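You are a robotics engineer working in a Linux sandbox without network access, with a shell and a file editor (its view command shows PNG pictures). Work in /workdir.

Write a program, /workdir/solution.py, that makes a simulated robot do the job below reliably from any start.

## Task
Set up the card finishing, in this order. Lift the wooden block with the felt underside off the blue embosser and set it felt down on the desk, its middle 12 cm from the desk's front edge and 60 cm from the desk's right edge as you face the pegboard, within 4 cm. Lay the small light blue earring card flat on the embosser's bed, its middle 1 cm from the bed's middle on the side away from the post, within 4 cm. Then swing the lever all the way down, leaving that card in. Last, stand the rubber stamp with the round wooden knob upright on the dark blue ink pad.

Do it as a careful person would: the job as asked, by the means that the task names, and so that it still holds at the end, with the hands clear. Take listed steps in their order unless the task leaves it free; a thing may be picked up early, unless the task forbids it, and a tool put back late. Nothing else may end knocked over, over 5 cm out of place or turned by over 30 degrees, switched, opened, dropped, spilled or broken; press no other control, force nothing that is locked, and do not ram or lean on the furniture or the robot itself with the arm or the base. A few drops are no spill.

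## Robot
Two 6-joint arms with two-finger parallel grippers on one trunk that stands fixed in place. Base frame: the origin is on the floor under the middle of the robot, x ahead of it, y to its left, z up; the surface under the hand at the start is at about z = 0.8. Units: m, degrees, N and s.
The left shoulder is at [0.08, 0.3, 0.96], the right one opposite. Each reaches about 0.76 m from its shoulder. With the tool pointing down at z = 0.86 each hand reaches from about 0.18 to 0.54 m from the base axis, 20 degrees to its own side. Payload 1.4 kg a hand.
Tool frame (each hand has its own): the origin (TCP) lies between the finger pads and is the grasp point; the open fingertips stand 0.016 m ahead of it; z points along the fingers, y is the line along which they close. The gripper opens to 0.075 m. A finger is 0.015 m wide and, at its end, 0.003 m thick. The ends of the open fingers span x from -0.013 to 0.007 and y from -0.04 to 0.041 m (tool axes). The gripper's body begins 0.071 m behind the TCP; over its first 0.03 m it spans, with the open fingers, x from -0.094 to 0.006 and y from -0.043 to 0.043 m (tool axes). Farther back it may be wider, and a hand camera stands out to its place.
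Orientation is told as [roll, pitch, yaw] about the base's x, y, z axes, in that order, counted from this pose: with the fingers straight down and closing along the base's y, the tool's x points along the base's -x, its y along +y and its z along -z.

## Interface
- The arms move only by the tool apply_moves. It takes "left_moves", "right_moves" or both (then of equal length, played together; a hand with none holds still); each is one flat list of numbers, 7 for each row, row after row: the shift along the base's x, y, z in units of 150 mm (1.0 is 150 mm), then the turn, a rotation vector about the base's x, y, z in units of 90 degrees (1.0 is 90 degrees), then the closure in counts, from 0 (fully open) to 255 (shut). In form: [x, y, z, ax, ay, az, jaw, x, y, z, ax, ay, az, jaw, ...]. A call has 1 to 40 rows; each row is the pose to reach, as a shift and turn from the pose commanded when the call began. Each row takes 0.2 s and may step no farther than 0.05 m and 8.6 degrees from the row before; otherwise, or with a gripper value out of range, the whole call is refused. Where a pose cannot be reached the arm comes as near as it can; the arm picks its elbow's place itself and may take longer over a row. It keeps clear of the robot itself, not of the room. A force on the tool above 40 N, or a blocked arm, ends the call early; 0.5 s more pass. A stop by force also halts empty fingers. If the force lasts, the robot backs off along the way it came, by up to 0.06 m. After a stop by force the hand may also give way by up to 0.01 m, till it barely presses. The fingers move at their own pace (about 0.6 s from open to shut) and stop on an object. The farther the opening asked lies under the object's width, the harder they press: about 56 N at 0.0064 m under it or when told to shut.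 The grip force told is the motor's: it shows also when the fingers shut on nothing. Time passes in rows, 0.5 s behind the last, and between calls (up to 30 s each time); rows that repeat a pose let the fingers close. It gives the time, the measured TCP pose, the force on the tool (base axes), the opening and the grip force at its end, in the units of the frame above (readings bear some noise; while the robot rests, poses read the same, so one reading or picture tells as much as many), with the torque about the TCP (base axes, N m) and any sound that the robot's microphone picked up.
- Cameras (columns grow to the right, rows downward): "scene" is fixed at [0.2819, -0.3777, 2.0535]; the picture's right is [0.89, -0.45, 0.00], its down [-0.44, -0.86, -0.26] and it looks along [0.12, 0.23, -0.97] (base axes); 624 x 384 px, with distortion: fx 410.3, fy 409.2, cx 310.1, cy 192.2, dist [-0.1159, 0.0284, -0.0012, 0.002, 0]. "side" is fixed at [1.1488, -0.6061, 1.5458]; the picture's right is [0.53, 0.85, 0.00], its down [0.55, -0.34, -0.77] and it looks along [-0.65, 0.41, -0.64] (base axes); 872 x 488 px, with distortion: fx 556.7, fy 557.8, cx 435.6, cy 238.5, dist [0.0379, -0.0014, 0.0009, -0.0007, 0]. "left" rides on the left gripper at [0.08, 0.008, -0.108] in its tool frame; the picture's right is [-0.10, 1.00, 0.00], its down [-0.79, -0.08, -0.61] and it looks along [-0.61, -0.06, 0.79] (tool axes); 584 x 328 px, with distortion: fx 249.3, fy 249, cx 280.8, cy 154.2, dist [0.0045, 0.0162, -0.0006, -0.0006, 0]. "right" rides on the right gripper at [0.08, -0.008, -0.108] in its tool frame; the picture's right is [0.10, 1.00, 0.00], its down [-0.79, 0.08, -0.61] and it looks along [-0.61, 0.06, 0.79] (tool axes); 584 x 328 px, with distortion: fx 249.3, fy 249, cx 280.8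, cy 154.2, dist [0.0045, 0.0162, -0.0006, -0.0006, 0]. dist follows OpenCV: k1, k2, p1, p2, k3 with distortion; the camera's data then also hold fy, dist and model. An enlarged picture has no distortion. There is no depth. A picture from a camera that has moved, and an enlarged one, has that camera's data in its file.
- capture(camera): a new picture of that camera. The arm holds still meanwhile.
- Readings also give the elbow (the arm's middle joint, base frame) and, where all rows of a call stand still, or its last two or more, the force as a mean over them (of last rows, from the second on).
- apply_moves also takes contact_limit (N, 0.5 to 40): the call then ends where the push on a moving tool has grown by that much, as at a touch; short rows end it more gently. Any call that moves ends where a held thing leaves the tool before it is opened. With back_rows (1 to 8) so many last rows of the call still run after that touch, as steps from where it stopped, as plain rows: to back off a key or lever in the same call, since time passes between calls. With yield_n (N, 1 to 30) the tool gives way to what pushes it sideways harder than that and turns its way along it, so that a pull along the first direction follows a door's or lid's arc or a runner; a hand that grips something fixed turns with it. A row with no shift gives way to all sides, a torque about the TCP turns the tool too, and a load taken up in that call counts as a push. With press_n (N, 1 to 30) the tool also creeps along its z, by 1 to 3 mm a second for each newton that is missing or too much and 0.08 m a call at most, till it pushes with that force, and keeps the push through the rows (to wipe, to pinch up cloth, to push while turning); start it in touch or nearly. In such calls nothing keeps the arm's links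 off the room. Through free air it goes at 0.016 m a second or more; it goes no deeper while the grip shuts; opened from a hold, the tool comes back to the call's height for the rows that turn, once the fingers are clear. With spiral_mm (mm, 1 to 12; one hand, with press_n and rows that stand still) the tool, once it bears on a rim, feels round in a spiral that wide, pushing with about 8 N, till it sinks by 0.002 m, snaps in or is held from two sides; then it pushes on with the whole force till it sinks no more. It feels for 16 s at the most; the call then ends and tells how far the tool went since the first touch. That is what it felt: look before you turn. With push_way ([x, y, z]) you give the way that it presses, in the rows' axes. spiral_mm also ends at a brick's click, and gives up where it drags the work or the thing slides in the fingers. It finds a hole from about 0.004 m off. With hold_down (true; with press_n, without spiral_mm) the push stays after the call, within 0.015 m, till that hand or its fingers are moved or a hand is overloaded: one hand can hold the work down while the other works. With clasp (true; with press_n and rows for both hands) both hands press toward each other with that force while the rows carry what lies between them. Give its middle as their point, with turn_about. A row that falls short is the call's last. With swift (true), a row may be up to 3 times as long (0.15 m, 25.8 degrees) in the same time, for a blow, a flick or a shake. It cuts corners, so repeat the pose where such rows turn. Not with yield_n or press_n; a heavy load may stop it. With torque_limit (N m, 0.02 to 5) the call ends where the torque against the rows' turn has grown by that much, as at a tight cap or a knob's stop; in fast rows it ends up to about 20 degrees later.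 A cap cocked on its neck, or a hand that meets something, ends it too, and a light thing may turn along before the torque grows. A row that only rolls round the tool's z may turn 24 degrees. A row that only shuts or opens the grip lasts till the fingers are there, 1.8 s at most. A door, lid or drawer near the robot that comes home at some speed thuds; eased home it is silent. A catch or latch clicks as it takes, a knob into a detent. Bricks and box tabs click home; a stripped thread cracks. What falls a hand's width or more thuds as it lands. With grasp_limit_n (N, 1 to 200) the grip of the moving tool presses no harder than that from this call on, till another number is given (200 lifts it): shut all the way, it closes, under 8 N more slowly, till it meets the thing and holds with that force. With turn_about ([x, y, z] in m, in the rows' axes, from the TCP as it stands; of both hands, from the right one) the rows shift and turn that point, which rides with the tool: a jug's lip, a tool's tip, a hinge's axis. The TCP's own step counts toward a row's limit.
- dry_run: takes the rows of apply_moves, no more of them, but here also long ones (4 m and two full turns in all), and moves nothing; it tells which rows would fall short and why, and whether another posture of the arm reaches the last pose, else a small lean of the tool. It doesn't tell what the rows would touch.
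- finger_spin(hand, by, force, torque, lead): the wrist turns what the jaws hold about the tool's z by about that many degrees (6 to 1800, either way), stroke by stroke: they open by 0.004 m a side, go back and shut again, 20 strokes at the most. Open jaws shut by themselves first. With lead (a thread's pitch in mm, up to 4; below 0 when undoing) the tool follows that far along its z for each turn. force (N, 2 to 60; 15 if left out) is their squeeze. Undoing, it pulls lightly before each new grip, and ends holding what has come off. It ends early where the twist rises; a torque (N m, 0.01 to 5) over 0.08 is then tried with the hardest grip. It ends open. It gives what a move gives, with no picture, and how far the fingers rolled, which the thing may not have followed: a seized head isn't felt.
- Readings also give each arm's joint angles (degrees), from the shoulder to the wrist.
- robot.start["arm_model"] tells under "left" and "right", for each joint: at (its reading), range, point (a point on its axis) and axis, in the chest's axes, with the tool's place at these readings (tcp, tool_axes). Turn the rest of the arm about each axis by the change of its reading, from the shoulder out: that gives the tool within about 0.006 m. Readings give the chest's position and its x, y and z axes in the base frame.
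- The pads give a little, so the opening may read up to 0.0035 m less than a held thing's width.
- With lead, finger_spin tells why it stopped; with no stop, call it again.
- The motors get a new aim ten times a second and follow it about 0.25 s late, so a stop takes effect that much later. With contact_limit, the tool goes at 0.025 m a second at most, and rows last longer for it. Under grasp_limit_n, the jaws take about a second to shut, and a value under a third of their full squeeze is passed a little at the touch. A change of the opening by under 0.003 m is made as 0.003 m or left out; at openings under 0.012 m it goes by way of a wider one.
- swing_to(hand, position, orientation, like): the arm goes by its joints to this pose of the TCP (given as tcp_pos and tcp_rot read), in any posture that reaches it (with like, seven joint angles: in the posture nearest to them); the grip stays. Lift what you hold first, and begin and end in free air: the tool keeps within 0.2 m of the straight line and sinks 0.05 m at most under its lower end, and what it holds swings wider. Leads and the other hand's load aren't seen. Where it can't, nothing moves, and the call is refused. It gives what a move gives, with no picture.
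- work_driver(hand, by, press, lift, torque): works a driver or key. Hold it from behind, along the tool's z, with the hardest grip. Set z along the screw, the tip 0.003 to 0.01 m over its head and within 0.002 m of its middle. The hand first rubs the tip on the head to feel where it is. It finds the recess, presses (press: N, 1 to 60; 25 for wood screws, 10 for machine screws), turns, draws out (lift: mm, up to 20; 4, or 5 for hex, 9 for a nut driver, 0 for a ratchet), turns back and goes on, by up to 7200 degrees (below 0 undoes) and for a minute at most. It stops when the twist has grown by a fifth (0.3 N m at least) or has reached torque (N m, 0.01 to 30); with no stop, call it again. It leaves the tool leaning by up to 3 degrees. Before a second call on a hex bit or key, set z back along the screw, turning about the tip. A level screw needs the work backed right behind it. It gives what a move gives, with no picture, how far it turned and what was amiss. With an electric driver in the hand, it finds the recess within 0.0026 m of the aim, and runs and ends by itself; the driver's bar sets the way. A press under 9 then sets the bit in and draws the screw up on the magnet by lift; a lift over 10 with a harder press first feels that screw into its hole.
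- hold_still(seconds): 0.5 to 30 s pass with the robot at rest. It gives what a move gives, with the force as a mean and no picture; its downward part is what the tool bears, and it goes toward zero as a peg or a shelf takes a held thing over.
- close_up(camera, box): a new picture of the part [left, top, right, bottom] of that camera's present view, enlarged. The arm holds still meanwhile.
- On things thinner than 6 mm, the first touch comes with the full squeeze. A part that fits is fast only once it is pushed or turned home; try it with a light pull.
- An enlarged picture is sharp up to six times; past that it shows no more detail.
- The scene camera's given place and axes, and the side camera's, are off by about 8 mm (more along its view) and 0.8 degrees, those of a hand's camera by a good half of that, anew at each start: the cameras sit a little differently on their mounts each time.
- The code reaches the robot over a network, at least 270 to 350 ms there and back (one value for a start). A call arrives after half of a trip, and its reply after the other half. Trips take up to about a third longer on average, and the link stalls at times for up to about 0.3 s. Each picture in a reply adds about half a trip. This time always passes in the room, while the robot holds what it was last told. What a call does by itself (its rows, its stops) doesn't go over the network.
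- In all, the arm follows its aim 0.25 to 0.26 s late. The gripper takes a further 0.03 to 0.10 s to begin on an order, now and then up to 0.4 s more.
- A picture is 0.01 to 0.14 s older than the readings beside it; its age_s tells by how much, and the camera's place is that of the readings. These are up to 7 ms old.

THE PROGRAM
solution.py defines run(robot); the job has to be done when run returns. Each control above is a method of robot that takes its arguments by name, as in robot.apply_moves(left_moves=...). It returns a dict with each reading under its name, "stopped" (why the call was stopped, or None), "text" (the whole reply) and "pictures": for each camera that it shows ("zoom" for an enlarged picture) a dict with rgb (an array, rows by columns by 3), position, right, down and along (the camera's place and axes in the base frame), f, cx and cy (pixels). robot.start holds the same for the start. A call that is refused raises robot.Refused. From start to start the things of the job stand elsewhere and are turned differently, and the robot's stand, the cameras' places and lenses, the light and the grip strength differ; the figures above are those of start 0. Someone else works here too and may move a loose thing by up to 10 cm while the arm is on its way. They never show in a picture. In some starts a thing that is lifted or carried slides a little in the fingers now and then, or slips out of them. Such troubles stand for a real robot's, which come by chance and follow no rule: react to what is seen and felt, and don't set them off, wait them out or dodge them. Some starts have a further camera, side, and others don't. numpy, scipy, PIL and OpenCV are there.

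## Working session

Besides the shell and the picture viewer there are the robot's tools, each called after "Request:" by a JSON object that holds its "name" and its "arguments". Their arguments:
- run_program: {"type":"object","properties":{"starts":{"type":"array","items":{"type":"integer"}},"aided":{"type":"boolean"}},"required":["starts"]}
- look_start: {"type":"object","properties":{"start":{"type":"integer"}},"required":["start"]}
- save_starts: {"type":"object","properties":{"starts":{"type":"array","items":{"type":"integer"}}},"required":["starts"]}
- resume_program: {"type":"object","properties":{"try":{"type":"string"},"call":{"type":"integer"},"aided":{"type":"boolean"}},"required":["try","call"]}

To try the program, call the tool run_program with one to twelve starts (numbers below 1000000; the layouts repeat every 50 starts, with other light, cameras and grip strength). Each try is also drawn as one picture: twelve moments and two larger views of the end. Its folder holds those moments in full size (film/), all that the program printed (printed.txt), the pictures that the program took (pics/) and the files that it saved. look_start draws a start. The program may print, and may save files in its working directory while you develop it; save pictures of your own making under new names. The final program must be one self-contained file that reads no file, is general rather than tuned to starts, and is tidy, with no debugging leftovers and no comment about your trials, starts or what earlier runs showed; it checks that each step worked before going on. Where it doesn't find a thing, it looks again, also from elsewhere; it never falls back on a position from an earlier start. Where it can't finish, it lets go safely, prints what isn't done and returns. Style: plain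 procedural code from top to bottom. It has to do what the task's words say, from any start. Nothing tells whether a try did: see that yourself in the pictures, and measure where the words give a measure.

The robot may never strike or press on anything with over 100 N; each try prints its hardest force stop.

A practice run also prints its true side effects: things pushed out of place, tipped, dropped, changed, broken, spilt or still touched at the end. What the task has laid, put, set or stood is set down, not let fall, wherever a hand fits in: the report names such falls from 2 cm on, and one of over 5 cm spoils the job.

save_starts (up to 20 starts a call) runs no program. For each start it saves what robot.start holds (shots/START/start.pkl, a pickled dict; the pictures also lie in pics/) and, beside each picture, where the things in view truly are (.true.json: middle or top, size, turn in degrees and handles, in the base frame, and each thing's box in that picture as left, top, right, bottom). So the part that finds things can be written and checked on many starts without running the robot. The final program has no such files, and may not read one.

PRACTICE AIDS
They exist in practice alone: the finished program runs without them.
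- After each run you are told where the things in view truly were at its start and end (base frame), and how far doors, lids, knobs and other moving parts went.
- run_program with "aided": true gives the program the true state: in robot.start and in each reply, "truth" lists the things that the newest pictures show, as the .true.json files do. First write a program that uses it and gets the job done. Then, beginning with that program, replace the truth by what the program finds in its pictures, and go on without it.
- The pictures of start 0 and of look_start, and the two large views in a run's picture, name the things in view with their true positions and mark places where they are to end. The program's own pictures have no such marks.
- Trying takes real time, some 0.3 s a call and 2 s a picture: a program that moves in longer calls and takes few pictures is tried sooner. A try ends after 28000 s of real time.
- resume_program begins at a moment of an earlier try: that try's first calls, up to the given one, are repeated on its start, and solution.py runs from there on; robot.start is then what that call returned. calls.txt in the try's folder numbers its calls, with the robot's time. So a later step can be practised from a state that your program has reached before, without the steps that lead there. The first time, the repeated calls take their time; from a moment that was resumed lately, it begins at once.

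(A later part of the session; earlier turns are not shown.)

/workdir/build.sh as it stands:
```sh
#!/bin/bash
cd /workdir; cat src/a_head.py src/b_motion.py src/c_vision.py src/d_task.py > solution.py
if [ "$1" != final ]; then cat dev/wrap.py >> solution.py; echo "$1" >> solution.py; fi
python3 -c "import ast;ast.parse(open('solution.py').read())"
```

```bash
cd /workdir; ./build.sh
```

```text
(no output)
```

Request:
{"name": "run_program", "arguments": {"starts": [0,25,26,29,32,35,8,6], "aided": true}}

```text
start 0: the program ran to its end; ended at 734 s after 298 calls; force stops 0; side effects: embosser was pushed out of place; picture: runs/035_start0/film.png
truly, at the start (base frame, m): felt wiping block middle [0.545, -0.045, 0.829], turned -90.0 degrees; desk front top [0.48, -0.05, 0.8], turned -90.0 degrees; earring card middle [0.431, -0.15, 0.8], turned -35.0 degrees; embosser bed top [0.56, 0.0, 0.812], turned -90.0 degrees; embosser lever middle [0.584, 0.0, 0.88], turned to -0.0 degrees (shut 0.0, open 45.0); rubber stamp middle [0.478, 0.204, 0.839], turned 108.0 degrees; ink pad middle [0.38, 0.093, 0.807], turned 147.0 degrees; blue jar lid middle [0.665, 0.315, 0.867], turned -90.0 degrees; blue bead jar middle [0.665, 0.315, 0.835], turned -90.0 degrees; red jar lid middle [0.665, 0.24, 0.867], turned -90.0 degrees; red bead jar middle [0.665, 0.24, 0.835], turned -90.0 degrees; white jar lid middle [0.665, 0.39, 0.867], turned -90.0 degrees; white bead jar middle [0.665, 0.39, 0.835], turned -90.0 degrees; bangle middle [0.67, 0.48, 0.803], turned -90.0 degrees; card embosser middle [0.565, 0.0, 0.821], turned -90.0 degrees; wide shallow drawer middle [0.543, -0.039, 0.698], slid to 0.0 (shut 0.0, open 0.36)
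truly, at the end (base frame, m): felt wiping block middle [0.458, -0.241, 0.817], turned -91.0 degrees; desk front top [0.48, -0.05, 0.8], turned -90.0 degrees; earring card middle [0.514, -0.04, 0.812], turned -5.0 degrees; embosser bed top [0.522, -0.036, 0.812], turned -80.0 degrees; embosser lever middle [0.546, -0.031, 0.88], turned to -0.0 degrees (shut 0.0, open 45.0); rubber stamp middle [0.388, 0.087, 0.854], turned 148.0 degrees; ink pad middle [0.38, 0.093, 0.807], turned 147.0 degrees
truly, parts that move: embosser lever turns from 0 (shut) to 45 (open) degrees: -0 at the start, -0 to 43.9 on the way, -0 at the end; wide shallow drawer slides from 0 (shut) to 360 (open) mm: 0 at the start, 0 to 0 on the way, 0 at the end; right top drawer slides from 0 (shut) to 360 (open) mm: 0 at the start, 0 to 0 on the way, 0 at the end; tare key slides from 0 (shut) to 2 (open) mm: -0 at the start, -0 to -0 on the way, -0 at the end; right middle drawer slides from 0 (shut) to 360 (open) mm: 0 at the start, 0 to 0 on the way, 0 at the end; counter zero key slides from 0 (shut) to 2 (open) mm: -0 at the start, -0 to -0 on the way, -0 at the end; counter plus key slides from 0 (shut) to 2 (open) mm: -0 at the start, -0 to -0 on the way, -0 at the end; mirror light key slides from 0 (shut) to 2 (open) mm: -0 at the start, -0 to -0 on the way, -0 at the end
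swing_lever: stopped in row 7 (right hand): the arm was blocked (hand on something outside); the commanded pose is now the measured one
swing_lever: stopped in row 34 (right hand): the arm was blocked (hand on something outside); the commanded pose is now the measured one
swing_lever: stopped in row 34 (right hand): the arm was blocked (hand on something outside); the commanded pose is now the measured one
All done.

start 25: the program ran to its end; ended at 714 s after 319 calls; force stops 0; side effects: embosser was pushed out of place; picture: runs/035_start25/film.png
truly, at the start (base frame, m): felt wiping block middle [0.545, -0.095, 0.829], turned -90.0 degrees; desk front top [0.48, -0.1, 0.8], turned -90.0 degrees; earring card middle [0.395, -0.168, 0.8], turned -124.0 degrees; embosser bed top [0.56, -0.05, 0.812], turned -90.0 degrees; embosser lever middle [0.584, -0.05, 0.88], turned to -0.0 degrees (shut 0.0, open 45.0); rubber stamp middle [0.551, 0.21, 0.839], turned -64.0 degrees; ink pad middle [0.439, 0.177, 0.807], turned 18.0 degrees; blue jar lid middle [0.665, 0.265, 0.867], turned -90.0 degrees; white jar lid middle [0.665, 0.34, 0.867], turned -90.0 degrees; blue bead jar middle [0.665, 0.265, 0.835], turned -90.0 degrees; white bead jar middle [0.665, 0.34, 0.835], turned -90.0 degrees; red jar lid middle [0.665, 0.19, 0.867], turned -90.0 degrees; red bead jar middle [0.665, 0.19, 0.835], turned -90.0 degrees; bangle middle [0.67, 0.43, 0.803], turned -90.0 degrees; card embosser middle [0.565, -0.05, 0.821], turned -90.0 degrees; wide shallow drawer middle [0.543, -0.089, 0.698], slid to 0.0 (shut 0.0, open 0.36)
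truly, at the end (base frame, m): felt wiping block middle [0.473, -0.285, 0.817], turned -89.0 degrees; desk front top [0.48, -0.1, 0.8], turned -90.0 degrees; earring card middle [0.429, -0.015, 0.812], turned -115.0 degrees; embosser bed top [0.437, -0.012, 0.812], turned -91.0 degrees; embosser lever middle [0.461, -0.013, 0.88], turned to -0.0 degrees (shut 0.0, open 45.0); rubber stamp middle [0.45, 0.182, 0.854], turned 18.0 degrees; ink pad middle [0.439, 0.177, 0.807], turned 18.0 degrees
truly, parts that move: embosser lever turns from 0 (shut) to 45 (open) degrees: -0 at the start, -0 to 43.5 on the way, -0 at the end; wide shallow drawer slides from 0 (shut) to 360 (open) mm: 0 at the start, 0 to 0 on the way, 0 at the end; right top drawer slides from 0 (shut) to 360 (open) mm: 0 at the start, 0 to 0 on the way, 0 at the end; tare key slides from 0 (shut) to 2 (open) mm: -0 at the start, -0 to -0 on the way, -0 at the end; right middle drawer slides from 0 (shut) to 360 (open) mm: 0 at the start, 0 to 0 on the way, 0 at the end; counter plus key slides from 0 (shut) to 2 (open) mm: -0 at the start, -0 to -0 on the way, -0 at the end; counter zero key slides from 0 (shut) to 2 (open) mm: -0 at the start, -0 to -0 on the way, -0 at the end; spray bottle trigger turns from 0 (shut) to 20 (open) degrees: -0 at the start, -0 to -0 on the way, -0 at the end
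swing_lever: the lever does not go all the way down
stand_stamp: no sight of the pad
All done.

start 26: the program ran to its end; ended at 766 s after 306 calls; force stops 0; side effects: none; picture: runs/035_start26/film.png
truly, at the start (base frame, m): felt wiping block middle [0.545, -0.095, 0.829], turned -90.0 degrees; desk front top [0.48, -0.1, 0.8], turned -90.0 degrees; earring card middle [0.525, -0.209, 0.8], turned 83.0 degrees; embosser bed top [0.56, -0.05, 0.812], turned -90.0 degrees; embosser lever middle [0.584, -0.05, 0.88], turned to -0.0 degrees (shut 0.0, open 45.0); rubber stamp middle [0.554, 0.238, 0.839], turned -59.0 degrees; ink pad middle [0.414, 0.198, 0.807], turned -26.0 degrees; blue jar lid middle [0.665, 0.265, 0.867], turned -90.0 degrees; white jar lid middle [0.665, 0.34, 0.867], turned -90.0 degrees; blue bead jar middle [0.665, 0.265, 0.835], turned -90.0 degrees; white bead jar middle [0.665, 0.34, 0.835], turned -90.0 degrees; red jar lid middle [0.665, 0.19, 0.867], turned -90.0 degrees; red bead jar middle [0.665, 0.19, 0.835], turned -90.0 degrees; card embosser middle [0.565, -0.05, 0.821], turned -90.0 degrees; bangle middle [0.67, 0.43, 0.803], turned -90.0 degrees; wide shallow drawer middle [0.543, -0.089, 0.698], slid to 0.0 (shut 0.0, open 0.36)
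truly, at the end (base frame, m): felt wiping block middle [0.45, -0.295, 0.817], turned -89.0 degrees; desk front top [0.48, -0.1, 0.8], turned -90.0 degrees; earring card middle [0.55, -0.048, 0.812], turned 112.0 degrees; embosser bed top [0.561, -0.05, 0.812], turned -90.0 degrees; embosser lever middle [0.585, -0.05, 0.88], turned to -0.0 degrees (shut 0.0, open 45.0); rubber stamp middle [0.554, 0.238, 0.839], turned -59.0 degrees; ink pad middle [0.414, 0.198, 0.807], turned -26.0 degrees
truly, parts that move: embosser lever turns from 0 (shut) to 45 (open) degrees: -0 at the start, -0 to 43.6 on the way, -0 at the end; wide shallow drawer slides from 0 (shut) to 360 (open) mm: 0 at the start, 0 to 0 on the way, 0 at the end; right top drawer slides from 0 (shut) to 360 (open) mm: 0 at the start, 0 to 0 on the way, 0 at the end; tare key slides from 0 (shut) to 2 (open) mm: -0 at the start, -0 to -0 on the way, -0 at the end; right middle drawer slides from 0 (shut) to 360 (open) mm: 0 at the start, 0 to 0 on the way, 0 at the end; counter plus key slides from 0 (shut) to 2 (open) mm: -0 at the start, -0 to -0 on the way, -0 at the end; counter zero key slides from 0 (shut) to 2 (open) mm: -0 at the start, -0 to -0 on the way, -0 at the end; spray bottle trigger turns from 0 (shut) to 20 (open) degrees: -0 at the start, -0 to -0 on the way, -0 at the end
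swing_lever: stopped in row 9 (right hand): the arm was blocked (hand on something outside); the commanded pose is now the measured one
swing_lever: stopped in row 6 (right hand): the arm was blocked (hand on something outside); the commanded pose is now the measured one
swing_lever: stopped in row 6 (right hand): the arm was blocked (hand on something outside); the commanded pose is now the measured one
swing_lever: stopped in row 37 (right hand): the arm was blocked (hand on something outside); the commanded pose is now the measured one
swing_lever: stopped in row 7 (right hand): the arm was blocked (hand on something outside); the commanded pose is now the measured one
swing_lever: stopped in row 6 (right hand): the arm was blocked (hand on something outside); the commanded pose is now the measured one
swing_lever: stopped in row 6 (right hand): the arm was blocked (hand on something outside); the commanded pose is now the measured one
Not done: swing the lever down, stand the stamp on the ink pad, make sure of the block

start 29: the program ran to its end; ended at 805 s after 323 calls; force stops 0; side effects: embosser was pushed out of place; picture: runs/035_start29/film.png
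truly, at the start (base frame, m): felt wiping block middle [0.545, -0.045, 0.829], turned -90.0 degrees; desk front top [0.48, -0.05, 0.8], turned -90.0 degrees; earring card middle [0.398, -0.146, 0.8], turned 69.0 degrees; embosser bed top [0.56, 0.0, 0.812], turned -90.0 degrees; embosser lever middle [0.584, 0.0, 0.88], turned to -0.0 degrees (shut 0.0, open 45.0); rubber stamp middle [0.542, 0.282, 0.839], turned 16.0 degrees; ink pad middle [0.402, 0.045, 0.807], turned -97.0 degrees; blue jar lid middle [0.665, 0.315, 0.867], turned -90.0 degrees; red jar lid middle [0.665, 0.24, 0.867], turned -90.0 degrees; blue bead jar middle [0.665, 0.315, 0.835], turned -90.0 degrees; red bead jar middle [0.665, 0.24, 0.835], turned -90.0 degrees; white jar lid middle [0.665, 0.39, 0.867], turned -90.0 degrees; white bead jar middle [0.665, 0.39, 0.835], turned -90.0 degrees; bangle middle [0.67, 0.48, 0.803], turned -90.0 degrees; card embosser middle [0.565, 0.0, 0.821], turned -90.0 degrees; wide shallow drawer middle [0.543, -0.039, 0.698], slid to 0.0 (shut 0.0, open 0.36)
truly, at the end (base frame, m): felt wiping block middle [0.454, -0.237, 0.817], turned -89.0 degrees; desk front top [0.48, -0.05, 0.8], turned -90.0 degrees; earring card middle [0.537, -0.053, 0.812], turned 103.0 degrees; embosser bed top [0.548, -0.054, 0.812], turned -80.0 degrees; embosser lever middle [0.572, -0.05, 0.88], turned to -0.0 degrees (shut 0.0, open 45.0); rubber stamp middle [0.542, 0.282, 0.839], turned 16.0 degrees; ink pad middle [0.402, 0.045, 0.807], turned -97.0 degrees
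truly, parts that move: embosser lever turns from 0 (shut) to 45 (open) degrees: -0 at the start, -0 to 43.8 on the way, -0 at the end; wide shallow drawer slides from 0 (shut) to 360 (open) mm: 0 at the start, 0 to 0 on the way, 0 at the end; right top drawer slides from 0 (shut) to 360 (open) mm: 0 at the start, 0 to 0 on the way, 0 at the end; tare key slides from 0 (shut) to 2 (open) mm: -0 at the start, -0 to -0 on the way, -0 at the end; counter plus key slides from 0 (shut) to 2 (open) mm: -0 at the start, -0 to -0 on the way, -0 at the end; counter zero key slides from 0 (shut) to 2 (open) mm: -0 at the start, -0 to -0 on the way, -0 at the end; right middle drawer slides from 0 (shut) to 360 (open) mm: 0 at the start, 0 to 0 on the way, 0 at the end; mirror light key slides from 0 (shut) to 2 (open) mm: -0 at the start, -0 to -0 on the way, -0 at the end
swing_lever: stopped in row 7 (right hand): the arm was blocked (hand on something outside); the commanded pose is now the measured one
swing_lever: stopped in row 8 (right hand): the arm was blocked (hand on something outside); the commanded pose is now the measured one
swing_lever: stopped in row 7 (right hand): the arm was blocked (hand on something outside); the commanded pose is now the measured one
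swing_lever: stopped in row 6 (right hand): the arm was blocked (hand on something outside); the commanded pose is now the measured one
swing_lever: stopped in row 6 (right hand): the arm was blocked (hand on something outside); the commanded pose is now the measured one
swing_lever: stopped in row 7 (right hand): the arm was blocked (hand on something outside); the commanded pose is now the measured one
swing_lever: stopped in row 7 (right hand): the arm was blocked (hand on something outside); the commanded pose is now the measured one
Not done: swing the lever down, stand the stamp on the ink pad, make sure of the block

start 32: the program ran to its end; ended at 816 s after 327 calls; force stops 0; side effects: none; picture: runs/035_start32/film.png
truly, at the start (base frame, m): felt wiping block middle [0.545, -0.045, 0.829], turned -90.0 degrees; desk front top [0.48, -0.05, 0.8], turned -90.0 degrees; earring card middle [0.45, -0.014, 0.8], turned -44.0 degrees; embosser bed top [0.56, 0.0, 0.812], turned -90.0 degrees; embosser lever middle [0.584, 0.0, 0.88], turned to -0.0 degrees (shut 0.0, open 45.0); rubber stamp middle [0.539, 0.123, 0.839], turned -179.0 degrees; ink pad middle [0.46, 0.232, 0.807], turned 129.0 degrees; blue jar lid middle [0.665, 0.315, 0.867], turned -90.0 degrees; blue bead jar middle [0.665, 0.315, 0.835], turned -90.0 degrees; red jar lid middle [0.665, 0.24, 0.867], turned -90.0 degrees; red bead jar middle [0.665, 0.24, 0.835], turned -90.0 degrees; white jar lid middle [0.665, 0.39, 0.867], turned -90.0 degrees; white bead jar middle [0.665, 0.39, 0.835], turned -90.0 degrees; bangle middle [0.67, 0.48, 0.803], turned -90.0 degrees; wide shallow drawer middle [0.543, -0.039, 0.698], slid to 0.0 (shut 0.0, open 0.36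); card embosser middle [0.565, 0.0, 0.821], turned -90.0 degrees
truly, at the end (base frame, m): felt wiping block middle [0.464, -0.241, 0.817], turned -91.0 degrees; desk front top [0.48, -0.05, 0.8], turned -90.0 degrees; earring card middle [0.547, 0.005, 0.812], turned -21.0 degrees; embosser bed top [0.556, 0.001, 0.812], turned -90.0 degrees; embosser lever middle [0.58, 0.001, 0.88], turned to -0.0 degrees (shut 0.0, open 45.0); rubber stamp middle [0.539, 0.123, 0.839], turned -179.0 degrees; ink pad middle [0.46, 0.232, 0.807], turned 129.0 degrees
truly, parts that move: embosser lever turns from 0 (shut) to 45 (open) degrees: -0 at the start, -0 to 43.9 on the way, -0 at the end; wide shallow drawer slides from 0 (shut) to 360 (open) mm: 0 at the start, 0 to 0 on the way, 0 at the end; right top drawer slides from 0 (shut) to 360 (open) mm: 0 at the start, 0 to 0 on the way, 0 at the end; tare key slides from 0 (shut) to 2 (open) mm: -0 at the start, -0 to -0 on the way, -0 at the end; right middle drawer slides from 0 (shut) to 360 (open) mm: 0 at the start, 0 to 0 on the way, 0 at the end; counter zero key slides from 0 (shut) to 2 (open) mm: -0 at the start, -0 to -0 on the way, -0 at the end; counter plus key slides from 0 (shut) to 2 (open) mm: -0 at the start, -0 to -0 on the way, -0 at the end; mirror light key slides from 0 (shut) to 2 (open) mm: -0 at the start, -0 to -0 on the way, -0 at the end
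swing_lever: stopped in row 9 (right hand): the arm was blocked (hand on something outside); the commanded pose is now the measured one
swing_lever: stopped in row 7 (right hand): the arm was blocked (hand on something outside); the commanded pose is now the measured one
swing_lever: stopped in row 6 (right hand): the arm was blocked (hand on something outside); the commanded pose is now the measured one
swing_lever: stopped in row 8 (right hand): the arm was blocked (hand on something outside); the commanded pose is now the measured one
swing_lever: stopped in row 6 (right hand): the arm was blocked (hand on something outside); the commanded pose is now the measured one
swing_lever: stopped in row 7 (right hand): the arm was blocked (hand on something outside); the commanded pose is now the measured one
solution.py:171: RuntimeWarning: divide by zero encountered in scalar divide
  angles = np.clip(angles + step * min(1, 25 / np.abs(step).max()), low, high)
swing_lever: stopped in row 7 (right hand): the arm was blocked (hand on something outside); the commanded pose is now the measured one
Not done: swing the lever down, stand the stamp on the ink pad, make sure of the block

start 35: the program ran to its end; ended at 307 s after 123 calls; force stops 0; side effects: none; picture: runs/035_start35/film.png
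truly, at the start (base frame, m): felt wiping block middle [0.545, 0.005, 0.829], turned -90.0 degrees; desk front top [0.48, 0.0, 0.8], turned -90.0 degrees; earring card middle [0.605, -0.11, 0.8], turned -74.0 degrees; embosser bed top [0.56, 0.05, 0.812], turned -90.0 degrees; embosser lever middle [0.584, 0.05, 0.88], turned to -0.0 degrees (shut 0.0, open 45.0); rubber stamp middle [0.514, 0.169, 0.839], turned 45.0 degrees; ink pad middle [0.386, 0.275, 0.807], turned -44.0 degrees; red jar lid middle [0.665, 0.29, 0.867], turned -90.0 degrees; red bead jar middle [0.665, 0.29, 0.835], turned -90.0 degrees; blue jar lid middle [0.665, 0.365, 0.867], turned -90.0 degrees; blue bead jar middle [0.665, 0.365, 0.835], turned -90.0 degrees; white jar lid middle [0.665, 0.44, 0.867], turned -90.0 degrees; white bead jar middle [0.665, 0.44, 0.835], turned -90.0 degrees; card embosser middle [0.565, 0.05, 0.821], turned -90.0 degrees; index card middle [0.665, -0.47, 0.801], turned -90.0 degrees; bangle middle [0.67, 0.53, 0.803], turned -90.0 degrees
truly, at the end (base frame, m): felt wiping block middle [0.456, -0.195, 0.817], turned -88.0 degrees; desk front top [0.48, 0.0, 0.8], turned -90.0 degrees; earring card middle [0.605, -0.11, 0.8], turned -74.0 degrees; embosser bed top [0.56, 0.05, 0.812], turned -90.0 degrees; embosser lever middle [0.584, 0.05, 0.88], turned to -0.0 degrees (shut 0.0, open 45.0); rubber stamp middle [0.514, 0.169, 0.839], turned 45.0 degrees; ink pad middle [0.386, 0.275, 0.807], turned -44.0 degrees
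truly, parts that move: embosser lever turns from 0 (shut) to 45 (open) degrees: -0 at the start, -0 to -0 on the way, -0 at the end; right top drawer slides from 0 (shut) to 360 (open) mm: 0 at the start, 0 to 0 on the way, 0 at the end; wide shallow drawer slides from 0 (shut) to 360 (open) mm: 0 at the start, 0 to 0 on the way, 0 at the end; tare key slides from 0 (shut) to 2 (open) mm: -0 at the start, -0 to -0 on the way, -0 at the end
lay_card: a pose is out of reach
lay_card: a pose is out of reach
lay_card: a pose is out of reach
lay_card: a pose is out of reach
lay_card: a pose is out of reach
lay_card: a pose is out of reach
lay_card: a pose is out of reach
Not done: lay the card on the bed, swing the lever down, stand the stamp on the ink pad, make sure of the block

start 8: the program ran to its end; ended at 749 s after 309 calls; force stops 0; side effects: none; picture: runs/035_start8/film.png
truly, at the start (base frame, m): felt wiping block middle [0.545, -0.095, 0.829], turned -90.0 degrees; desk front top [0.48, -0.1, 0.8], turned -90.0 degrees; earring card middle [0.432, -0.2, 0.8], turned -142.0 degrees; embosser bed top [0.56, -0.05, 0.812], turned -90.0 degrees; embosser lever middle [0.584, -0.05, 0.88], turned to -0.0 degrees (shut 0.0, open 45.0); rubber stamp middle [0.542, 0.149, 0.839], turned -165.0 degrees; ink pad middle [0.374, 0.089, 0.807], turned -58.0 degrees; blue jar lid middle [0.665, 0.265, 0.867], turned -90.0 degrees; white jar lid middle [0.665, 0.34, 0.867], turned -90.0 degrees; blue bead jar middle [0.665, 0.265, 0.835], turned -90.0 degrees; white bead jar middle [0.665, 0.34, 0.835], turned -90.0 degrees; red jar lid middle [0.665, 0.19, 0.867], turned -90.0 degrees; red bead jar middle [0.665, 0.19, 0.835], turned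 -90.0 degrees; card embosser middle [0.565, -0.05, 0.821], turned -90.0 degrees; bangle middle [0.67, 0.43, 0.803], turned -90.0 degrees; wide shallow drawer middle [0.543, -0.089, 0.698], slid to 0.0 (shut 0.0, open 0.36)
truly, at the end (base frame, m): felt wiping block middle [0.448, -0.297, 0.817], turned -91.0 degrees; desk front top [0.48, -0.1, 0.8], turned -90.0 degrees; earring card middle [0.545, -0.048, 0.812], turned -123.0 degrees; embosser bed top [0.56, -0.05, 0.812], turned -90.0 degrees; embosser lever middle [0.584, -0.05, 0.88], turned to -0.0 degrees (shut 0.0, open 45.0); rubber stamp middle [0.542, 0.149, 0.839], turned -165.0 degrees; ink pad middle [0.374, 0.089, 0.807], turned -58.0 degrees
truly, parts that move: embosser lever turns from 0 (shut) to 45 (open) degrees: -0 at the start, -0 to 43.7 on the way, -0 at the end; wide shallow drawer slides from 0 (shut) to 360 (open) mm: 0 at the start, 0 to 0 on the way, 0 at the end; right top drawer slides from 0 (shut) to 360 (open) mm: 0 at the start, 0 to 0 on the way, 0 at the end; tare key slides from 0 (shut) to 2 (open) mm: -0 at the start, -0 to -0 on the way, -0 at the end; counter plus key slides from 0 (shut) to 2 (open) mm: -0 at the start, -0 to -0 on the way, -0 at the end; right middle drawer slides from 0 (shut) to 360 (open) mm: 0 at the start, 0 to 0 on the way, 0 at the end; counter zero key slides from 0 (shut) to 2 (open) mm: -0 at the start, -0 to -0 on the way, -0 at the end; mirror light key slides from 0 (shut) to 2 (open) mm: -0 at the start, -0 to -0 on the way, -0 at the end
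swing_lever: stopped in row 9 (right hand): the arm was blocked (hand on something outside); the commanded pose is now the measured one
swing_lever: stopped in row 38 (right hand): the arm was blocked (hand on something outside); the commanded pose is now the measured one
swing_lever: stopped in row 38 (right hand): the arm was blocked (hand on something outside); the commanded pose is now the measured one
swing_lever: stopped in row 38 (right hand): the arm was blocked (hand on something outside); the commanded pose is now the measured one
swing_lever: stopped in row 38 (right hand): the arm was blocked (hand on something outside); the commanded pose is now the measured one
swing_lever: stopped in row 38 (right hand): the arm was blocked (hand on something outside); the commanded pose is now the measured one
swing_lever: stopped in row 37 (right hand): the arm was blocked (hand on something outside); the commanded pose is now the measured one
Not done: swing the lever down, stand the stamp on the ink pad, make sure of the block

start 6: the program ran to its end; ended at 554 s after 234 calls; force stops 0; side effects: none; picture: runs/035_start6/film.png
truly, at the start (base frame, m): felt wiping block middle [0.495, -0.045, 0.829], turned -90.0 degrees; desk front top [0.43, -0.05, 0.8], turned -90.0 degrees; earring card middle [0.396, -0.075, 0.8], turned -175.0 degrees; embosser bed top [0.51, 0.0, 0.812], turned -90.0 degrees; embosser lever middle [0.534, 0.0, 0.88], turned to -0.0 degrees (shut 0.0, open 45.0); rubber stamp middle [0.537, 0.234, 0.839], turned -124.0 degrees; ink pad middle [0.354, 0.095, 0.807], turned 6.0 degrees; blue jar lid middle [0.615, 0.315, 0.867], turned -90.0 degrees; blue bead jar middle [0.615, 0.315, 0.835], turned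 -90.0 degrees; red jar lid middle [0.615, 0.24, 0.867], turned -90.0 degrees; red bead jar middle [0.615, 0.24, 0.835], turned -90.0 degrees; white jar lid middle [0.615, 0.39, 0.867], turned -90.0 degrees; white bead jar middle [0.615, 0.39, 0.835], turned -90.0 degrees; bangle middle [0.62, 0.48, 0.803], turned -90.0 degrees; index card middle [0.615, -0.52, 0.801], turned -90.0 degrees; card embosser middle [0.515, 0.0, 0.821], turned -90.0 degrees
truly, at the end (base frame, m): felt wiping block middle [0.401, -0.251, 0.817], turned -72.0 degrees; desk front top [0.43, -0.05, 0.8], turned -90.0 degrees; earring card middle [0.499, 0.002, 0.812], turned -143.0 degrees; embosser bed top [0.51, 0.0, 0.812], turned -90.0 degrees; embosser lever middle [0.534, 0.0, 0.88], turned to -0.0 degrees (shut 0.0, open 45.0); rubber stamp middle [0.353, 0.092, 0.854], turned -173.0 degrees; ink pad middle [0.354, 0.095, 0.807], turned 6.0 degrees
truly, parts that move: embosser lever turns from 0 (shut) to 45 (open) degrees: -0 at the start, -0 to 43.6 on the way, -0 at the end; wide shallow drawer slides from 0 (shut) to 360 (open) mm: 0 at the start, 0 to 0 on the way, 0 at the end; tare key slides from 0 (shut) to 2 (open) mm: -0 at the start, -0 to -0 on the way, -0 at the end; right top drawer slides from 0 (shut) to 360 (open) mm: 0 at the start, 0 to 0 on the way, 0 at the end; right middle drawer slides from 0 (shut) to 360 (open) mm: 0 at the start, 0 to 0 on the way, 0 at the end; counter plus key slides from 0 (shut) to 2 (open) mm: -0 at the start, -0 to -0 on the way, -0 at the end; counter zero key slides from 0 (shut) to 2 (open) mm: -0 at the start, -0 to -0 on the way, -0 at the end; mirror light key slides from 0 (shut) to 2 (open) mm: -0 at the start, -0 to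 -0 on the way, -0 at the end
lay_card: no sight of the card
All done.
```

```bash
cd /workdir; for s in 8 26 32; do echo "--- $s"; sed -n '/== swing_lever/,$p' runs/035_start$s/log.txt | grep -E "push|STOPPED|REACHED|== " | cut -c1-125 | head -22; done
```

```text
--- 8
== swing_lever #140 t=312
   push [547 -54 934] ang 3.6 slid -1.2 | #158 true -0.0 [616 -50] F [ 0 -1  7] dq [2 2 2] g 8.0 2
   push [548 -54 939] ang -1.2 slid 2.5 | #159 true -0.0 [616 -50] F [-1  0  0] dq [ 1 -1 -1] g 7.6 0
   push [492 -60 859] ang 42.3 slid 0.0 | #160 true 43.7 [616 -50] F [-5 -2 25] dq [ 5 -1  5] g 7.1 0
#161 STOPPED stopped in row 9 (right hand): the arm was blocked (hand on something outside); the commanded pose is now the me
== let_go #161 t=370
== swing_lever #164 t=373
   push [545 -48 933] ang 1.0 slid 0.1 | #184 true -0.0 [616 -50] F [ 6  0 10] dq [2 3 4] g 7.6 2
   push [547 -47 937] ang -0.9 slid 0.4 | #185 true -0.0 [616 -50] F [6 1 3] dq [0 0 0] g 7.6 1
#186 STOPPED stopped in row 38 (right hand): the arm was blocked (hand on something outside); the commanded pose is now the m
== let_go #186 t=432
== swing_lever #189 t=435
   push [545 -50 933] ang 1.4 slid 0.2 | #208 true -0.0 [616 -50] F [-10  -3   5] dq [1 4 4] g 7.8 2
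   push [547 -48 936] ang -1.0 slid 0.5 | #209 true -0.0 [616 -50] F [2 0 1] dq [-1  1  0] g 7.6 0
#210 STOPPED stopped in row 38 (right hand): the arm was blocked (hand on something outside); the commanded pose is now the m
== let_go #210 t=493
== swing_lever #213 t=496
   push [545 -49 933] ang 1.1 slid 0.3 | #232 true -0.0 [616 -50] F [-7 -2  5] dq [2 3 3] g 7.8 2
   push [547 -48 937] ang -1.1 slid 0.6 | #233 true -0.0 [616 -50] F [6 2 3] dq [-1  1  0] g 7.6 1
#234 STOPPED stopped in row 38 (right hand): the arm was blocked (hand on something outside); the commanded pose is now the m
== let_go #234 t=555
== swing_lever #237 t=558
--- 26
== swing_lever #130 t=302
   push [550 -55 936] ang 2.3 slid -1.6 | #146 true -0.0 [616 -50] F [3 0 8] dq [3 2 3] g 8.4 2
   push [551 -55 939] ang -0.6 slid 0.4 | #147 true -0.0 [616 -50] F [7 2 2] dq [ 1 -1  0] g 8.1 0
   push [496 -59 859] ang 42.9 slid -1.0 | #148 true 43.5 [616 -50] F [-2 -2 24] dq [ 6 -1  5] g 7.6 0
#149 STOPPED stopped in row 9 (right hand): the arm was blocked (hand on something outside); the commanded pose is now the me
== let_go #149 t=357
== swing_lever #152 t=361
   push [549 -53 936] ang 0.8 slid -0.3 | #172 true -0.0 [616 -50] F [1 0 7] dq [3 3 3] g 8.3 2
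   push [550 -51 940] ang -0.9 slid 1.0 | #173 true -0.0 [616 -50] F [7 3 3] dq [ 2 -1  0] g 7.9 0
   push [495 -56 856] ang 44.2 slid -0.6 | #174 true 43.6 [616 -50] F [-5 -3 24] dq [ 6 -1  5] g 7.8 0
#175 STOPPED stopped in row 6 (right hand): the arm was blocked (hand on something outside); the commanded pose is now the me
== let_go #175 t=426
== swing_lever #178 t=429
   push [549 -54 936] ang 0.8 slid -0.2 | #196 true -0.0 [616 -50] F [ 3  1 10] dq [1 3 3] g 8.3 3
   push [550 -52 939] ang -0.8 slid 0.3 | #197 true -0.0 [616 -50] F [6 2 4] dq [-2  1  0] g 8.1 0
   push [494 -56 855] ang 44.7 slid -0.6 | #198 true 43.6 [616 -50] F [-4 -3 27] dq [ 5 -1  5] g 7.8 0
#199 STOPPED stopped in row 6 (right hand): the arm was blocked (hand on something outside); the commanded pose is now the me
== let_go #199 t=490
== swing_lever #202 t=493
   push [549 -52 936] ang 1.0 slid 0.4 | #222 true -0.0 [616 -50] F [-4 -2  6] dq [2 3 4] g 8.3 2
   push [548 -51 942] ang -0.5 slid 3.9 | #223 true -0.0 [616 -50] F [-6 -2 -2] dq [ 1 -1  1] g 7.9 0
#224 STOPPED stopped in row 37 (right hand): the arm was blocked (hand on something outside); the commanded pose is now the m
--- 32
== swing_lever #153 t=336
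   push [551 0 942] ang 4.4 slid -3.6 | #169 true -0.0 [616 0] F [ 0 -1  6] dq [2 3 2] g 8.7 1
   push [552 3 950] ang -1.8 slid 4.6 | #170 true -0.0 [616 0] F [2 2 1] dq [0 0 0] g 8.5 0
   push [498 0 864] ang 43.7 slid -2.2 | #171 true 41.9 [616 0] F [-2  0 24] dq [5 3 3] g 7.6 0
#172 STOPPED stopped in row 9 (right hand): the arm was blocked (hand on something outside); the commanded pose is now the me
== let_go #172 t=395
== swing_lever #175 t=398
   push [549 -2 942] ang 3.4 slid -3.2 | #195 true -0.0 [614 0] F [0 0 8] dq [2 4 2] g 7.8 2
   push [549 -0 945] ang -0.5 slid 1.1 | #196 true -0.0 [614 0] F [-5 -2 -2] dq [0 0 0] g 7.6 1
   push [495 -1 860] ang 46.0 slid -0.7 | #197 true 43.9 [614 0] F [-6 -3 24] dq [6 2 3] g 7.6 1
#198 STOPPED stopped in row 7 (right hand): the arm was blocked (hand on something outside); the commanded pose is now the me
== let_go #198 t=464
== swing_lever #201 t=467
   push [548 3 942] ang 2.4 slid -2.1 | #221 true -0.0 [614 0] F [4 0 9] dq [1 4 3] g 7.8 1
   push [548 6 946] ang -0.6 slid 2.1 | #222 true -0.0 [614 0] F [-6 -2 -2] dq [-1  0  0] g 7.6 0
   push [494 5 860] ang 44.9 slid -1.9 | #223 true 43.9 [614 0] F [-1  2 25] dq [7 2 4] g 7.6 1
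#224 STOPPED stopped in row 6 (right hand): the arm was blocked (hand on something outside); the commanded pose is now the me
== let_go #224 t=533
== swing_lever #227 t=536
   push [548 3 942] ang 2.0 slid -1.8 | #244 true -0.0 [614 0] F [2 0 9] dq [3 4 2] g 7.8 2
   push [549 6 946] ang -0.6 slid 1.5 | #245 true -0.0 [614 0] F [5 0 3] dq [-1  0  0] g 7.6 0
   push [494 4 859] ang 46.2 slid 0.3 | #246 true 43.9 [614 0] F [-6 -4 23] dq [7 2 4] g 7.6 1
```

```bash
cd /workdir; for s in 0 25 29; do echo "--- $s"; sed -n '/== swing_lever/,$p' runs/035_start$s/log.txt | grep -E "push|STOPPED|REACHED|== " | cut -c1-125 | head -32; done
```

```text
--- 0
== swing_lever #144 t=321
   push [559 -3 932] ang 1.1 slid 0.2 | #157 true -0.0 [616 0] F [3 1 9] dq [2 4 2] g 7.6 0
   push [560 -2 936] ang -0.6 slid 0.6 | #158 true -0.0 [616 0] F [6 3 1] dq [-1  1  0] g 7.6 0
   push [497 -10 854] ang 43.4 slid 0.1 | #159 true 43.9 [616 0] F [ 0 -1 26] dq [6 0 3] g 7.6 0
#160 STOPPED stopped in row 7 (right hand): the arm was blocked (hand on something outside); the commanded pose is now the me
== let_go #160 t=375
== swing_lever #163 t=378
   push [552 -5 927] ang 1.7 slid 0.2 | #183 true -0.0 [616 0] F [ 4  0 11] dq [1 5 3] g 8.3 2
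   push [554 -3 930] ang -1.0 slid 0.3 | #184 true -0.0 [616 0] F [7 2 0] dq [0 0 0] g 7.9 2
#185 STOPPED stopped in row 34 (right hand): the arm was blocked (hand on something outside); the commanded pose is now the m
== let_go #185 t=442
== swing_lever #188 t=445
   push [552 -5 927] ang 0.9 slid 0.7 | #208 true -0.0 [617 0] F [ 8  2 12] dq [1 5 3] g 8.3 2
   push [554 -3 930] ang -0.8 slid 0.2 | #209 true -0.0 [617 0] F [8 2 3] dq [-2  1  0] g 8.3 2
#210 STOPPED stopped in row 34 (right hand): the arm was blocked (hand on something outside); the commanded pose is now the m
== let_go #210 t=510
== swing_lever #213 t=513
   push [499 -59 883] ang 25.2 slid -7.0 | #233 true -0.0 [597 -26] F [-14  -4  -2] dq [-2 -2  1] g 7.6 0
   REACHED False
   push [554 -43 925] ang -0.1 slid -4.8 | #246 true -0.0 [597 -26] F [-8 -2  3] dq [2 4 3] g 7.3 0
   push [557 -42 926] ang -1.3 slid -1.6 | #247 true -0.0 [597 -26] F [-5  0 -2] dq [-1  1  0] g 7.6 0
   push [482 -83 810] ang 66.5 slid 10.7 | #248 true -0.0 [576 -32] F [ 5  0 14] dq [ 1 -1  0] g 7.6 0
   push [482 -83 810] ang 66.5 slid 10.8 | #249 true -0.0 [576 -32] F [ 2  0 13] dq [ 2 -1  0] g 7.6 0
   push [482 -83 810] ang 66.5 slid 10.8 | #250 true -0.0 [576 -32] F [ 0 -1 13] dq [ 2 -2  0] g 7.6 0
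   push [559 -42 934] ang -3.7 slid 4.6 | #251 true -0.0 [577 -26] F [12  4  3] dq [ 0 -1  0] g 7.6 0
   REACHED False
   push [518 -44 929] ang 1.9 slid -0.2 | #267 true -0.0 [577 -26] F [2 1 6] dq [2 1 3] g 7.9 2
   push [518 -42 932] ang -0.2 slid 1.0 | #268 true -0.0 [577 -26] F [-9 -3 -3] dq [-1  1  0] g 7.6 0
   push [463 -58 855] ang 41.7 slid 0.4 | #269 true 43.9 [577 -26] F [-3 -4 24] dq [ 5 -1  5] g 7.6 0
   push [463 -58 854] ang 41.9 slid 0.1 | #270 true 43.9 [577 -25] F [-4 -4 25] dq [ 5 -1  5] g 7.6 0
   push [521 -39 941] ang -3.2 slid 6.8 | #271 true -0.0 [577 -25] F [10  3  2] dq [ 1 -1  0] g 7.6 0
   REACHED True
--- 25
== swing_lever #185 t=375
   push [567 -44 947] ang -0.3 slid -4.7 | #199 true -0.0 [616 -50] F [-6 -2  4] dq [1 5 2] g 8.4 0
   push [569 -44 952] ang -1.5 slid 1.3 | #200 true -0.0 [616 -50] F [-5 -1 -3] dq [-1  0  0] g 8.7 0
   push [511 -71 815] ang 76.7 slid -4.6 | #201 true -0.0 [601 -41] F [6 2 8] dq [ 1  5 -1] g 9.1 2
   REACHED False
   push [557 -15 945] ang -0.2 slid -5.0 | #220 true -0.0 [606 -29] F [-6 -3  4] dq [1 6 2] g 8.4 0
   push [559 -14 949] ang -0.9 slid 1.2 | #221 true -0.0 [606 -29] F [12  4  4] dq [0 0 0] g 8.7 0
   push [532 -19 868] ang 42.1 slid -31.6 | #222 true 38.4 [604 -29] F [-4 -4 21] dq [ 4  9 -3] g 8.0 0
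   REACHED False
   push [417 7 899] ang 21.0 slid -1.8 | #241 true 25.8 [507 -17] F [ 0 -4 14] dq [0 2 6] g 8.4 0
   REACHED False
== let_go #244 t=529
== swing_lever #247 t=532
   push [426 -1 943] ang 4.0 slid -2.0 | #263 true -0.0 [493 -13] F [-2  0  6] dq [1 2 2] g 8.4 1
   push [427 1 948] ang -0.7 slid 1.5 | #264 true -0.0 [493 -13] F [-1  0 -1] dq [0 0 0] g 8.0 0
   push [370 0 861] ang 44.9 slid 2.2 | #265 true 43.5 [493 -13] F [-1  0 25] dq [ 4 -1  6] g 7.6 0
   push [370 0 862] ang 44.9 slid 2.1 | #266 true 43.5 [493 -13] F [-2  0 23] dq [ 4 -1  6] g 7.6 0
   push [430 2 955] ang -3.6 slid 5.5 | #267 true -0.0 [493 -13] F [0 0 0] dq [ 0 -1  0] g 7.6 0
   REACHED True
== stand_stamp #269 t=592
== let_go #284 t=630
== stand_stamp #292 t=650
== move_block #315 t=704
--- 29
== swing_lever #146 t=331
   push [550 -3 935] ang 4.4 slid -2.1 | #159 true -0.0 [616 0] F [4 1 9] dq [2 2 2] g 8.4 1
   push [551 -3 939] ang -0.6 slid 0.8 | #160 true -0.0 [616 0] F [8 2 1] dq [0 0 0] g 8.4 0
   push [494 -7 858] ang 43.6 slid 1.9 | #161 true 43.8 [616 0] F [-3  0 25] dq [5 1 4] g 8.0 0
#162 STOPPED stopped in row 7 (right hand): the arm was blocked (hand on something outside); the commanded pose is now the me
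== let_go #162 t=384
== swing_lever #165 t=387
   push [537 -57 934] ang 1.2 slid -0.5 | #183 true -0.0 [603 -45] F [-3 -1  7] dq [3 2 3] g 8.4 2
   push [538 -55 938] ang -1.0 slid 0.7 | #184 true -0.0 [603 -45] F [-3 -2  0] dq [-1  1  0] g 8.0 0
   push [484 -66 857] ang 44.0 slid 2.3 | #185 true 43.8 [603 -45] F [ 0 -1 27] dq [4 0 7] g 8.0 0
#186 STOPPED stopped in row 8 (right hand): the arm was blocked (hand on something outside); the commanded pose is now the me
== let_go #186 t=449
== swing_lever #189 t=452
   push [536 -52 935] ang 1.2 slid 0.1 | #209 true -0.0 [603 -45] F [2 0 9] dq [1 3 4] g 8.4 2
   push [537 -51 938] ang -0.7 slid 0.6 | #210 true -0.0 [603 -45] F [-4  0 -2] dq [0 0 0] g 8.0 1
   push [483 -61 856] ang 44.7 slid 1.5 | #211 true 43.8 [603 -45] F [-3 -1 27] dq [ 6 -2  6] g 7.6 0
#212 STOPPED stopped in row 7 (right hand): the arm was blocked (hand on something outside); the commanded pose is now the me
== let_go #212 t=521
== swing_lever #215 t=524
   push [536 -51 935] ang 1.0 slid -0.3 | #235 true -0.0 [603 -45] F [3 1 9] dq [1 3 3] g 8.4 2
   push [537 -50 938] ang -0.9 slid 0.2 | #236 true -0.0 [603 -45] F [6 2 2] dq [-1  1  0] g 8.4 3
   push [482 -61 854] ang 45.6 slid 2.5 | #237 true 43.8 [603 -45] F [-4 -4 25] dq [ 6 -2  6] g 8.0 0
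#238 STOPPED stopped in row 6 (right hand): the arm was blocked (hand on something outside); the commanded pose is now the me
== let_go #238 t=590
== swing_lever #241 t=593
   push [537 -58 935] ang 0.9 slid -0.2 | #261 true -0.0 [603 -45] F [2 1 9] dq [1 3 3] g 8.4 2
   push [538 -57 939] ang -0.9 slid 1.0 | #262 true -0.0 [603 -45] F [6 2 2] dq [ 0  0 -1] g 8.0 0
   push [484 -67 855] ang 44.6 slid 2.2 | #263 true 43.8 [603 -45] F [ 0  0 27] dq [ 5 -1  6] g 7.6 0
#264 STOPPED stopped in row 6 (right hand): the arm was blocked (hand on something outside); the commanded pose is now the me
== let_go #264 t=656
== swing_lever #267 t=659
   push [537 -60 934] ang 1.2 slid -0.4 | #287 true -0.0 [603 -45] F [ 3  1 10] dq [1 3 3] g 8.4 2
```

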